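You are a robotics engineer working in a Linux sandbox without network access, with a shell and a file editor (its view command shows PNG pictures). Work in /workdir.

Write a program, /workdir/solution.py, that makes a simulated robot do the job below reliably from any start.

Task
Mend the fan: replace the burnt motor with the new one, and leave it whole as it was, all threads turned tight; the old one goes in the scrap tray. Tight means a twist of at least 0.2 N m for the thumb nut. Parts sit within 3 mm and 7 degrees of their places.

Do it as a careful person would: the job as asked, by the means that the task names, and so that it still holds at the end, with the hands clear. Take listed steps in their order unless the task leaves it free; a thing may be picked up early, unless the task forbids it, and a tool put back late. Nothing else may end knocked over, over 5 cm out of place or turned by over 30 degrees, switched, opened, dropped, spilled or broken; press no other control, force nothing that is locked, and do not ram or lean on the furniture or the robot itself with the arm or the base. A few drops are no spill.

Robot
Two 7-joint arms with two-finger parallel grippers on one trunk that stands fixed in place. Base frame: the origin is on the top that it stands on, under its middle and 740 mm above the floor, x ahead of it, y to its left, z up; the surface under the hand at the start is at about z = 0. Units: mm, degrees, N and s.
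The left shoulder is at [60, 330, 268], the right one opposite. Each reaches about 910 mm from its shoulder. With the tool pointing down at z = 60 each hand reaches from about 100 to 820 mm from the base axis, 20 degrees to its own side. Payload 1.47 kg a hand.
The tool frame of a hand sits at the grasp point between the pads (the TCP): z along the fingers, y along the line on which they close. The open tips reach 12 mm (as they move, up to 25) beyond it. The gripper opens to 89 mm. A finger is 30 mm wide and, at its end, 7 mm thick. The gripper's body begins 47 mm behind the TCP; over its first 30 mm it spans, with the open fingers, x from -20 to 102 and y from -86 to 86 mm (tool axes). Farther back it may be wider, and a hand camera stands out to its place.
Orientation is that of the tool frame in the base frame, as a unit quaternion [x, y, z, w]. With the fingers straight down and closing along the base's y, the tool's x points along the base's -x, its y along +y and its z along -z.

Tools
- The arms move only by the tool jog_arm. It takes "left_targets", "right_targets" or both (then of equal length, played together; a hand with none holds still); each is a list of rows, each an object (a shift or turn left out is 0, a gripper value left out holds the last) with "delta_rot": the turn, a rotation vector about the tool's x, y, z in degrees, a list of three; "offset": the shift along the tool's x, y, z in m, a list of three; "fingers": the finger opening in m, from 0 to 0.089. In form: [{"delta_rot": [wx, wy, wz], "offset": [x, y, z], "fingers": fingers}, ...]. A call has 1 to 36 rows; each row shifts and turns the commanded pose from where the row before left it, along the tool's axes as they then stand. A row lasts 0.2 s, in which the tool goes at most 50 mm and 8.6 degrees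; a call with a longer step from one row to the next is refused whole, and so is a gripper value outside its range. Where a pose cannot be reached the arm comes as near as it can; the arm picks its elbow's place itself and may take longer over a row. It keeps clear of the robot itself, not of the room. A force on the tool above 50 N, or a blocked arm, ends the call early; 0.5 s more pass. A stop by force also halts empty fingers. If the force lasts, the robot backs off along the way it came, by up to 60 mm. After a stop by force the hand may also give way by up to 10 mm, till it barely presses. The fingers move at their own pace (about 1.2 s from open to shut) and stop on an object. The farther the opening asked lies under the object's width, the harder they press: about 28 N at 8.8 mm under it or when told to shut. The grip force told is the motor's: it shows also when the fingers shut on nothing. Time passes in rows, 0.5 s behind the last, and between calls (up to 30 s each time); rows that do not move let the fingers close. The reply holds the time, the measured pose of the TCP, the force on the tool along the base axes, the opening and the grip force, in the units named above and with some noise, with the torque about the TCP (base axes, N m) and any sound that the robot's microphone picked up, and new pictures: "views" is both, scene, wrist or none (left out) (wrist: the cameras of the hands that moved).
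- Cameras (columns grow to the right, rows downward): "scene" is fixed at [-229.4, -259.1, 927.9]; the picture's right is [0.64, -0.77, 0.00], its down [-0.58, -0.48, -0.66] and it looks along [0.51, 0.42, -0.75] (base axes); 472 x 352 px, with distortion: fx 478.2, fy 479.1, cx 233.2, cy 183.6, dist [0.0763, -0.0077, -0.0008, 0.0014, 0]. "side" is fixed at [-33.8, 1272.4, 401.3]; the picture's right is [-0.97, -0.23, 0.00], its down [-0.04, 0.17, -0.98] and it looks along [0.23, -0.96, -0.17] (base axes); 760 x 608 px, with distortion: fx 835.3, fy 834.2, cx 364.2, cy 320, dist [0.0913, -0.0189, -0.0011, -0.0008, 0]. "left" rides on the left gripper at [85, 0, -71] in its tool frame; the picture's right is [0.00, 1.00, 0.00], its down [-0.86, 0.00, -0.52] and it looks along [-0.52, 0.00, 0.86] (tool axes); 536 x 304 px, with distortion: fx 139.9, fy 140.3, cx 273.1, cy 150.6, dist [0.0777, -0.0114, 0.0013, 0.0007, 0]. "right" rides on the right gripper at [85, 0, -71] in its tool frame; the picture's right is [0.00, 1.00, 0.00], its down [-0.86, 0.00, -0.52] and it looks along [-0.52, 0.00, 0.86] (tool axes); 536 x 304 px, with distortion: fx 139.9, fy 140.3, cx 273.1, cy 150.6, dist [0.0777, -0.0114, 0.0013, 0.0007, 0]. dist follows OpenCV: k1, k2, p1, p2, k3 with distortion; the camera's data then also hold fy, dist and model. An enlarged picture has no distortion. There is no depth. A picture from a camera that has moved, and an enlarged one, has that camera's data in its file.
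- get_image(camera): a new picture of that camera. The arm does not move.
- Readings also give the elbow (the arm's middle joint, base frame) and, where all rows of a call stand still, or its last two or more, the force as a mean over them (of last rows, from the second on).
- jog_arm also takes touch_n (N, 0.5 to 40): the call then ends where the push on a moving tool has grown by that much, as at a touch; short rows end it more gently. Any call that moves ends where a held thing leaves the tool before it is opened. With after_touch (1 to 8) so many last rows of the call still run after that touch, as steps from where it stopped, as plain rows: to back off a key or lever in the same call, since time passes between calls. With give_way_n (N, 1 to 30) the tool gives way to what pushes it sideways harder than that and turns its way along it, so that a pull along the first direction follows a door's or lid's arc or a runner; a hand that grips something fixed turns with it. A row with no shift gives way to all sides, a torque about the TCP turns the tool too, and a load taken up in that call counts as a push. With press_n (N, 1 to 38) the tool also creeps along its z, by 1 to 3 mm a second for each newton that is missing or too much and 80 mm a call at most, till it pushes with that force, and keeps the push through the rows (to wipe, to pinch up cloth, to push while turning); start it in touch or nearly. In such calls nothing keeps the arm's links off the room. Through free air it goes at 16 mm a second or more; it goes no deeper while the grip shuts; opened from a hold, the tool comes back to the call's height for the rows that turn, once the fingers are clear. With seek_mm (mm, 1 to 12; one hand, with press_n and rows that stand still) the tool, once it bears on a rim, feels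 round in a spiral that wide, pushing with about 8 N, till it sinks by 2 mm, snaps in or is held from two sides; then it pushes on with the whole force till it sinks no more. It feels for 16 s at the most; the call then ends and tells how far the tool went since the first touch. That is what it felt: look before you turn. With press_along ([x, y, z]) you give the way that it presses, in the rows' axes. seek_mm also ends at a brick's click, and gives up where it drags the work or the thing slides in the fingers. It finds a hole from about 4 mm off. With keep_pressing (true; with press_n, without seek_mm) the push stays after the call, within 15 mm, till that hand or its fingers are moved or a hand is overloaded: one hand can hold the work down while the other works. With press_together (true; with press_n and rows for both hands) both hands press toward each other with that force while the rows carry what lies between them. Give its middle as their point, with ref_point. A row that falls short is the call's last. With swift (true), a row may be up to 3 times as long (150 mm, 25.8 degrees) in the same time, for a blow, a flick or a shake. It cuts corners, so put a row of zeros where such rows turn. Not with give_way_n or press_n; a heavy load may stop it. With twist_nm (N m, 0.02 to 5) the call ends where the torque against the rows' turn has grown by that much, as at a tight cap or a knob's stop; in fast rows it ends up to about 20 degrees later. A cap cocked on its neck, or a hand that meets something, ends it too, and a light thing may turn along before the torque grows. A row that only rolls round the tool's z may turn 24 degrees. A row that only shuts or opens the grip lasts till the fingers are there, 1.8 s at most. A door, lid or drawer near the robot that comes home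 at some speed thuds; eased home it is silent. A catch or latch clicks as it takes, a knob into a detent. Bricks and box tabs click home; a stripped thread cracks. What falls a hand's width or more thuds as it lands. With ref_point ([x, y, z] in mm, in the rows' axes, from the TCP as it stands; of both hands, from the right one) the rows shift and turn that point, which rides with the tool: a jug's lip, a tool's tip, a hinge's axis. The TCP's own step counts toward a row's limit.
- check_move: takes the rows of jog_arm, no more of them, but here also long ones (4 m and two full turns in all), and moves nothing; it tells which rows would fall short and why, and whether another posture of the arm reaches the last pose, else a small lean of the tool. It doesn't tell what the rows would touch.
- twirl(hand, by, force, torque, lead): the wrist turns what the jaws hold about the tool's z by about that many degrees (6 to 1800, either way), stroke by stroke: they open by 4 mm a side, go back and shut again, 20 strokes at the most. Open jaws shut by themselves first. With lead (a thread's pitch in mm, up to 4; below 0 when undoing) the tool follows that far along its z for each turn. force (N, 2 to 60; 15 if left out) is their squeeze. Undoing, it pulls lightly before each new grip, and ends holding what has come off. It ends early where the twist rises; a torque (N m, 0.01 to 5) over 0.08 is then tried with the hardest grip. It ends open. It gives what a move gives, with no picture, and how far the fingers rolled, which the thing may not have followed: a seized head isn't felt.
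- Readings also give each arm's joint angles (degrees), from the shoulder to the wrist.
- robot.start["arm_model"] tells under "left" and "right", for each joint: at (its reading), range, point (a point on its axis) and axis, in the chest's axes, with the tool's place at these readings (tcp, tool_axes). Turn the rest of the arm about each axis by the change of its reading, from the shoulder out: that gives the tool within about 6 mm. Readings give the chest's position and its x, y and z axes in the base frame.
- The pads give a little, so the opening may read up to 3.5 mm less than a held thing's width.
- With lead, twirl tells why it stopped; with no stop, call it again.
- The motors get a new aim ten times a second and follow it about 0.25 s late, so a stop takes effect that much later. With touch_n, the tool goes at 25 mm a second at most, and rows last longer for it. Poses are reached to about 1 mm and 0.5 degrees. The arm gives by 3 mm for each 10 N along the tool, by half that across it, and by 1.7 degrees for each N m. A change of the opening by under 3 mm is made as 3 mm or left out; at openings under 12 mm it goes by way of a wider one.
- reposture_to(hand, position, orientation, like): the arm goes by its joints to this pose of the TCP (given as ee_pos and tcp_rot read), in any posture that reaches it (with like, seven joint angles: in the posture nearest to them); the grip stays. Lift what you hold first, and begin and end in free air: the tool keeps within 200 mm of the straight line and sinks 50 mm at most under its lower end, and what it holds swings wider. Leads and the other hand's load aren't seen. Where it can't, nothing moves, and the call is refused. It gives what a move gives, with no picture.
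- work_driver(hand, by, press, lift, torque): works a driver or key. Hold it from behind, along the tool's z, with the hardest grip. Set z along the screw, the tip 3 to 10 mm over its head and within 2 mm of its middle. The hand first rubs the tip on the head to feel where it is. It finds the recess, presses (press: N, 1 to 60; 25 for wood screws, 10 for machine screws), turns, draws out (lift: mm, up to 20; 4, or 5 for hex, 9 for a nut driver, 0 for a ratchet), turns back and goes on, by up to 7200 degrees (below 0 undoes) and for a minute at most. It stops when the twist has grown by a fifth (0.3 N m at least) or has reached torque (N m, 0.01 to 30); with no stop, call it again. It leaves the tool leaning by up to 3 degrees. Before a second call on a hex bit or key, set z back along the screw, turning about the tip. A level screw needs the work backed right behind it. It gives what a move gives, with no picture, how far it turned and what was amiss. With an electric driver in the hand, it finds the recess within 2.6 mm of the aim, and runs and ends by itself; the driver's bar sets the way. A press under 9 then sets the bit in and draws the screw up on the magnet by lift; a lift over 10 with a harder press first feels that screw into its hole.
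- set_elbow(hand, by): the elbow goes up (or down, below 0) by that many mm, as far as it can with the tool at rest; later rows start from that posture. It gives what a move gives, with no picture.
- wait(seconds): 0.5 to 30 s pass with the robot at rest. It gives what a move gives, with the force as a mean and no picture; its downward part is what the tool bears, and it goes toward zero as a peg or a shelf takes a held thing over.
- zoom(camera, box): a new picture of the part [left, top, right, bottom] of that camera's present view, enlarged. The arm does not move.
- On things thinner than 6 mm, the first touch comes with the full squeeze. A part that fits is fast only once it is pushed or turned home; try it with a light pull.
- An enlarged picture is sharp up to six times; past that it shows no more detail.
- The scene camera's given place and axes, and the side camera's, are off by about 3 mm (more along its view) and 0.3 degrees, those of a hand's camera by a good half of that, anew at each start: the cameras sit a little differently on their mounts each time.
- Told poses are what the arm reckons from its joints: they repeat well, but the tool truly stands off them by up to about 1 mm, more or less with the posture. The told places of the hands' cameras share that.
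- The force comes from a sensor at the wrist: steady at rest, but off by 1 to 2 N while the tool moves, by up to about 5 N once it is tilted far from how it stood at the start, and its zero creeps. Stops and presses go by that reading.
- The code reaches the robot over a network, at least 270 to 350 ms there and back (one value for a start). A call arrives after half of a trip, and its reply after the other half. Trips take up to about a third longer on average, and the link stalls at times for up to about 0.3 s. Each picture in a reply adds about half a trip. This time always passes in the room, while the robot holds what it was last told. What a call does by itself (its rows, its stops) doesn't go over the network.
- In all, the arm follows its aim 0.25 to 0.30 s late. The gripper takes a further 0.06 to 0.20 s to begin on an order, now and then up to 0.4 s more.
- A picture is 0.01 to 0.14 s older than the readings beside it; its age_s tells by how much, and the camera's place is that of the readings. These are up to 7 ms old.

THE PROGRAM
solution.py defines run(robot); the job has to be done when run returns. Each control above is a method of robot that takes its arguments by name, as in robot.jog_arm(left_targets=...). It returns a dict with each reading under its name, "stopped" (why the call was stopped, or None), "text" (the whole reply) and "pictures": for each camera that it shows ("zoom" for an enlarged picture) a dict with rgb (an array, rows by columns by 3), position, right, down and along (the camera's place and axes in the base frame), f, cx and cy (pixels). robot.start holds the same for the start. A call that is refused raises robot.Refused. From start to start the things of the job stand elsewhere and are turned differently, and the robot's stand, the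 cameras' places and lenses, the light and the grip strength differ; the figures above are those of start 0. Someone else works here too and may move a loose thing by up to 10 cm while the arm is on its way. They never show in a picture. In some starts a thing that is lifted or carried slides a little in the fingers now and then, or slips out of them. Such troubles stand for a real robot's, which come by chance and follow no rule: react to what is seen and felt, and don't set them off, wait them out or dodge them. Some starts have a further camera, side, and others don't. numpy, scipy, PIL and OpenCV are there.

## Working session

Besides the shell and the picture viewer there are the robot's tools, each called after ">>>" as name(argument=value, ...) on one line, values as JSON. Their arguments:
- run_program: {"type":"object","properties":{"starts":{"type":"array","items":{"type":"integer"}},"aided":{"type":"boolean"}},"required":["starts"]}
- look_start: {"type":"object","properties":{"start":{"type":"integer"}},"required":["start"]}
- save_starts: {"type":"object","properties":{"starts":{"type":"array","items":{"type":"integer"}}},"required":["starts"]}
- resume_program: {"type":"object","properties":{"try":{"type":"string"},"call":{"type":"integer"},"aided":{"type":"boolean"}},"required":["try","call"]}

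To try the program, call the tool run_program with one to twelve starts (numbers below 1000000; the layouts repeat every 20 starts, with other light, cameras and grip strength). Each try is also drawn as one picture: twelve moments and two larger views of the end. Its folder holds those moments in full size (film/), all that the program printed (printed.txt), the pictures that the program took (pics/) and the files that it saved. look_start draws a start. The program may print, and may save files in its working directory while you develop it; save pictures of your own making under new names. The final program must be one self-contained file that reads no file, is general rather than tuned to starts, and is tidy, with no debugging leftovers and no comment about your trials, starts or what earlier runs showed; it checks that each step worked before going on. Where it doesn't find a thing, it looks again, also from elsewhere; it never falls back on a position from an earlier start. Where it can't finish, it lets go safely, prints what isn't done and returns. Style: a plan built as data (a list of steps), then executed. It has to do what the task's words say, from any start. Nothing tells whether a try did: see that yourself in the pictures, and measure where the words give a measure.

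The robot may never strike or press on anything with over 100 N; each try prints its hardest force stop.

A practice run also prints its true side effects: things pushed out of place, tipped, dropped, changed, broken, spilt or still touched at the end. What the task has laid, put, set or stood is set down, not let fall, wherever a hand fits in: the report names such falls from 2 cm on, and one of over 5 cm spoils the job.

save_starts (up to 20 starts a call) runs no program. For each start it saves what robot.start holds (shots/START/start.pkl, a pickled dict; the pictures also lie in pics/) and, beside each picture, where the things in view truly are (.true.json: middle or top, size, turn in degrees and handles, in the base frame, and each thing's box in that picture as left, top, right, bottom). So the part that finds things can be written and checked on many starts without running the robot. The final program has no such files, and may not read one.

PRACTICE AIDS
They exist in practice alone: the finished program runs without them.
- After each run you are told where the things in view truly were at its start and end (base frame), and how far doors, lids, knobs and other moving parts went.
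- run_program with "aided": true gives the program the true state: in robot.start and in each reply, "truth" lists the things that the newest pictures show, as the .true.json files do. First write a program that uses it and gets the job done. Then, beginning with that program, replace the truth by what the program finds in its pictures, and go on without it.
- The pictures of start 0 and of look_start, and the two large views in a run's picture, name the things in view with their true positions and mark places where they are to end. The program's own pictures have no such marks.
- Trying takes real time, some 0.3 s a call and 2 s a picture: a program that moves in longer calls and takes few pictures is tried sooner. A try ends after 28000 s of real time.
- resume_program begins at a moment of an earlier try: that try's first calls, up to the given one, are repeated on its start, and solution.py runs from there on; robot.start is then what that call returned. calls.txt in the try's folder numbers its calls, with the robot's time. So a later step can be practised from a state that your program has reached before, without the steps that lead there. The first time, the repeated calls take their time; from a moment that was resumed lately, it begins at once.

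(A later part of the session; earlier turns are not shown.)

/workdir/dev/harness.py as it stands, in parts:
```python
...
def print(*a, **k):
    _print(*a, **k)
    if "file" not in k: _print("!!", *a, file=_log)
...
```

```bash
cd /workdir; (timeout 560 python /tmp/h2.py s 0 1 2 3 4 5 6 7 8 9 > /tmp/a.txt & timeout 560 python /tmp/h2.py s 10 11 12 13 14 15 16 17 18 19 > /tmp/b.txt; wait); cat /tmp/a.txt /tmp/b.txt | sed -e 's/np.float64//g' | awk '/^[0-9]/{k=0;print;next} /cur/{print;next} {if(++k<=3)print}'
```

```text
0 110 197
     ((6.4), (3.6), (42, 72, -30, 63), -1, 180, 'r')
     ((7.3), (4.4), (42, 72, -15, 55), -1, 180, 'r')
     ((7.6), (4.8), (36, 72, -30, 63), -1, 180, 'r')
   cur [((inf), (5.8), (36, 72, 30, 55), 1, 180, 'l'), ((inf), (6.1), (36, 68, 0, -38), -1, 180, 'l')]
1 160 217
     ((9.2), (3.9), (42, 72, -15, 55), -1, 180, 'r')
     ((9.7), (4.9), (36, 72, 0, -38), -1, 90, 'l')
     ((9.8), (4.5), (42, 68, -15, 55), -1, 180, 'r')
   cur [((10.9), (5.8), (36, 68, 0, -38), -1, 90, 'l'), ((11.1), (5.8), (36, 72, 30, 55), 1, 180, 'r')]
2 10 70
     ((10.6), (8.8), (42, 72, -15, 55), 1, 0, 'l')
     ((11.2), (9.5), (42, 72, -15, 55), -1, 180, 'r')
     ((11.3), (9.5), (42, 68, -15, 55), 1, 0, 'l')
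   cur [((14.1), (12.4), (36, 72, 30, 55), 1, 180, 'r'), ((15.4), (13.6), (36, 72, 30, 55), -1, 0, 'l')]
3 -40 40
     ((7.0), (5.1), (42, 72, -30, 63), -1, 180, 'r')
     ((8.4), (6.5), (36, 72, -30, 63), -1, 180, 'r')
     ((9.8), (8.1), (42, 72, -30, 63), -1, 90, 'l')
   cur [((16.9), (15.0), (36, 72, 30, 55), 1, 180, 'r'), ((inf), (7.0), (36, 68, 0, -38), -1, 180, 'l')]
4 110 217
     ((6.5), (3.6), (42, 72, -30, 63), -1, 180, 'r')
     ((7.0), (4.1), (42, 72, 15, -38), 1, 270, 'r')
     ((7.4), (3.9), (42, 72, 15, -38), -1, 270, 'r')
   cur [((inf), (5.8), (36, 72, 30, 55), 1, 180, 'l')]
5 160 243
     ((9.2), (3.8), (42, 72, -15, 55), -1, 180, 'r')
     ((9.7), (4.9), (36, 72, 0, -38), -1, 90, 'l')
     ((9.8), (4.5), (42, 68, -15, 55), -1, 180, 'r')
   cur [((11.1), (5.8), (36, 72, 30, 55), 1, 180, 'r')]
6 -40 70
     ((7.0), (5.1), (42, 72, -30, 63), -1, 180, 'r')
     ((7.3), (4.7), (42, 72, 15, -38), -1, 270, 'l')
     ((7.3), (5.6), (42, 72, -30, 63), 1, 0, 'l')
   cur [((10.4), (6.9), (36, 68, 0, -38), 1, 270, 'r'), ((15.0), (6.9), (36, 68, 0, -38), 1, 270, 'l')]
7 60 121
     ((6.2), (4.4), (42, 72, -30, 63), -1, 180, 'r')
     ((7.4), (5.7), (36, 72, -30, 63), -1, 180, 'r')
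     ((7.8), (6.1), (42, 72, -15, 55), -1, 180, 'r')
   cur [((inf), (5.4), (36, 72, 30, 55), 1, 180, 'l'), ((inf), (6.1), (36, 68, 0, -38), -1, 180, 'l')]
8 10 64
     ((6.3), (4.5), (42, 72, -30, 63), -1, 180, 'r')
     ((7.6), (5.9), (36, 72, -30, 63), -1, 180, 'r')
     ((9.2), (7.5), (28, 72, -30, 63), -1, 180, 'r')
   cur [((14.1), (12.3), (36, 72, 30, 55), 1, 180, 'r'), ((inf), (5.6), (36, 72, 30, 55), 1, 180, 'l')]
9 60 140
     ((6.2), (4.4), (42, 72, -30, 63), -1, 180, 'r')
     ((7.3), (5.4), (42, 72, -30, 63), 1, 0, 'l')
     ((7.4), (5.7), (36, 72, -30, 63), -1, 180, 'r')
   cur [((inf), (5.4), (36, 72, 30, 55), 1, 180, 'l'), ((inf), (6.1), (36, 68, 0, -38), -1, 180, 'l')]
10 60 134
     ((6.2), (4.4), (42, 72, -30, 63), -1, 180, 'r')
     ((7.3), (5.4), (42, 72, -30, 63), 1, 0, 'l')
     ((7.4), (5.7), (36, 72, -30, 63), -1, 180, 'r')
   cur [((inf), (5.4), (36, 72, 30, 55), 1, 180, 'l'), ((inf), (6.1), (36, 68, 0, -38), -1, 180, 'l')]
11 60 131
     ((6.1), (4.4), (42, 72, -30, 63), -1, 180, 'r')
     ((7.4), (5.7), (36, 72, -30, 63), -1, 180, 'r')
     ((7.8), (6.0), (42, 72, -30, 63), 1, 90, 'r')
   cur [((inf), (5.4), (36, 72, 30, 55), 1, 180, 'l'), ((inf), (6.1), (36, 68, 0, -38), -1, 180, 'l')]
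12 60 131
     ((6.2), (4.5), (42, 72, -30, 63), -1, 180, 'r')
     ((7.4), (5.7), (36, 72, -30, 63), -1, 180, 'r')
     ((7.8), (6.1), (42, 72, -15, 55), -1, 180, 'r')
   cur [((inf), (5.4), (36, 72, 30, 55), 1, 180, 'l'), ((inf), (6.1), (36, 68, 0, -38), -1, 180, 'l')]
13 60 134
     ((6.2), (4.4), (42, 72, -30, 63), -1, 180, 'r')
     ((7.3), (5.4), (42, 72, -30, 63), 1, 0, 'l')
     ((7.4), (5.7), (36, 72, -30, 63), -1, 180, 'r')
   cur [((inf), (5.4), (36, 72, 30, 55), 1, 180, 'l'), ((inf), (6.1), (36, 68, 0, -38), -1, 180, 'l')]
14 -140 235
     ((7.3), (2.9), (42, 72, -30, 63), 1, 0, 'l')
     ((8.0), (5.8), (36, 72, 15, 47), -1, 90, 'r')
     ((8.3), (5.7), (36, 72, 15, 47), 1, 90, 'r')
   cur [((inf), (5.3), (36, 72, 30, 55), 1, 0, 'r')]
15 60 121
     ((3.9), (2.0), (42, 72, -30, 63), -1, 270, 'l')
     ((4.5), (2.5), (36, 72, 42, 63), 1, 270, 'l')
     ((4.7), (2.7), (36, 72, -30, 63), -1, 270, 'l')
   cur [((inf), (5.4), (36, 72, 30, 55), 1, 180, 'l'), ((inf), (6.1), (36, 68, 0, -38), -1, 180, 'l')]
16 110 216
     ((5.5), (2.6), (42, 72, 15, -38), 1, 270, 'r')
     ((6.1), (2.6), (42, 72, 15, -38), -1, 270, 'r')
     ((6.2), (3.3), (36, 72, 15, -38), 1, 270, 'r')
   cur [((8.2), (5.3), (36, 68, 0, -38), 1, 270, 'r'), ((inf), (5.3), (36, 68, 0, -38), 1, 270, 'l')]
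17 10 69
     ((6.4), (4.6), (42, 72, -30, 63), 1, 0, 'l')
     ((7.7), (5.9), (36, 72, -30, 63), 1, 0, 'l')
     ((9.6), (7.7), (28, 72, -30, 63), 1, 0, 'l')
   cur [((14.2), (12.4), (36, 72, 30, 55), 1, 180, 'r'), ((inf), (5.6), (36, 72, 30, 55), 1, 180, 'l')]
18 10 77
     ((6.3), (4.5), (42, 72, -30, 63), -1, 180, 'r')
     ((6.4), (4.6), (42, 72, -30, 63), 1, 0, 'l')
     ((7.6), (5.8), (36, 72, -30, 63), -1, 180, 'r')
   cur [((inf), (5.6), (36, 72, 30, 55), 1, 180, 'l'), ((inf), (6.1), (36, 68, 0, -38), -1, 180, 'l')]
19 -40 75
     ((8.7), (7.0), (42, 72, -15, 55), 1, 0, 'l')
     ((9.3), (7.6), (42, 68, -15, 55), 1, 0, 'l')
     ((9.8), (8.1), (42, 72, -30, 63), -1, 90, 'l')
   cur [((12.6), (11.0), (36, 72, 30, 55), -1, 0, 'l'), ((inf), (6.2), (36, 72, 30, 55), -1, 0, 'r')]
```

```bash
cd /workdir; python - <<'EOF'
import pickle
R={n:pickle.load(open(f'/tmp/hold_{n}.pkl','rb')) for n in range(20)}
H=sorted({o[2] for r in R.values() for o in r if o[0]<1e9})
for h in H:
    row=[min([o[0] for o in R[n] if o[2]==h],default=99) for n in range(20)]
    if sum(c<20 for c in row)>=6: print(h,' '.join(f'{c:4.0f}' if c<99 else '   .' for c in row))
EOF
for r in runs/029_start*; do echo $r $(awk '/== take_off \[.guard/{f=1} /== note_yaw/{f=2} f==1&&/jog_15|push/{print $0}' $r/log.txt | grep -o "F=\[[^]]*\]" | head -1) $(awk '/== note_yaw/{f=1} f&&/fit confirm.*frame/{print;exit}' $r/log.txt | grep -o "d=.*ERR" ) $(awk '/== take_off \[.guard/{f=1} f&&/ l[345][0-9]\./{print $3,$0}' $r/log.txt | grep -o "^. .*F=\[[^]]*\]" | sed 's/.*\(p=.*\)/\1/' | awk -F'F=' '{split($2,a," "); print}' | tail -4 | head -1); done
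```

```text
(28, 72, -30, 63)    9    .    .   10    .    .   10    .    9    .    .    9    9    .   10    7    .   10    9    .
(36, 68, -15, 55)    .    .   13   14    .    .   12    .   13    .    .    .    .    .    .    .    .   13   13   12
(36, 72, -30, 63)    8    .    .    8    8    .    8    7    8    7    7    7    7    7    8    5    8    8    8   12
(36, 72, -15, 55)    9   11   12   13    .   11   11   12   12   12   12   12   12   12   10   12    .   12   12   10
(36, 72, 30, 55)    .   11   14   17    .   11   17    .   14    .    .    .    .    .    .    .    .   14    .   13
(36, 72, 42, 63)    .    .   12   14    .    .   14    .   12    .    .    .    .    .    .    4    .   12   12   14
(42, 68, -15, 55)    8   10   11   12    8   10    9    8   10    8    8    8    8    8    9    8    8   10   10    9
(42, 72, -30, 63)    6    .    .    7    6    .    7    6    6    6    6    6    6    6    7    4    6    6    6   10
(42, 72, -15, 55)    7    9   11   11    7    9    9    8   10    8    8    8    8    8    9    8    7   10   10    9
(42, 72, 0, -38)    .   10    .    .    8   10    8    .    .    .    .    .    .    .    .    .    6    .    .   11
(42, 72, 15, -38)   10   17    .    .    7   17    7    .    .    .    .    .    .    .    .    .    6    .    .    .
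runs/029_start0 F=[ 0.1 0. -0.5] d=[0.4 1.3 0. ] [ 0. -0. 0.2] ERR p=[150.8 28. 41.5] y120 l54.9 F=[-1.1 -1.3 -3. ]
runs/029_start1 F=[-0.1 -0.2 -0.4] d=[-1.2 1.5 0. ] [0. 0. 0.2] ERR p=[214.7 40.7 204. ] y-90 l38.1 F=[ 0.1 0.5 -0.3]
runs/029_start11 F=[ 0.1 -0.5 -0.8] d=[-0.1 0.9 0. ] [-0. 0. 0.1] ERR p=[635.6 544.3 450.6] y55 l53.0 F=[-4.2 0.2 1.8]
runs/029_start13 F=[-0.1 0.2 0. ] d=[0. 0.8 0. ] [-0. -0. 0.1] ERR p=[ 282.9 -223.7 319.5] y18 l47.6 F=[ 0. -0.4 -0.4]
runs/029_start14 F=[ 0.5 0.5 -0.9] d=[-0.8 -1.2 0. ] [-0. -0. -0.7] ERR p=[150.6 -57.5 41.8] y-120 l54.9 F=[ 0.1 -0.1 -0.2]
runs/029_start18 F=[ 0.3 0.2 -0.5] d=[ 0. -2.4 0. ] [-0. 0. -0.1] ERR p=[215.3 81.8 44. ] y90 l38.0 F=[-0.7 -0.9 -0.3]
runs/029_start19 F=[ 0. 0.3 -0.1] d=[ 0.1 -0.7 0. ] [ 0. -0. 0.] ERR p=[216.2 33.4 34.2] y89 l38.6 F=[-1. 1.3 31.7]
runs/029_start2 F=[ 0.1 0.1 -0.1] d=[-0.2 0. 0. ] [0. 0. 0.] ERR p=[148.9 -68.4 42.2] y120 l55.0 F=[ 1. 0.6 -0.5]
runs/029_start3 F=[ 0.1 0.1 -0.1] d=[-0.8 0.6 0. ] [0. 0. 0.4] ERR p=[ 150. -121.6 41.8] y120 l55.0 F=[ 0.4 0.1 -0.6]
runs/029_start5 F=[-0.2 0. -0.6] d=[-0.2 0.1 0. ] [-0. -0. 0.1] ERR p=[417.6 624.8 346.9] y-72 l47.6 F=[ 0.9 -0.8 -0.2]
runs/029_start7 F=[ 0. 0.1 -0.7] d=[0.1 2.1 0. ] [ 0. -0. 0.1] ERR p=[216.4 -11.8 44. ] y-90 l37.9 F=[0.5 0.3 0. ]
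runs/029_start9 F=[ 0. 0.2 -0.4] d=[-0.5 3.2 0. ] [-0. 0. 0.1] ERR p=[216.5 -10.1 43.8] y-90 l38.0 F=[-0.6 -0.1 0. ]
```

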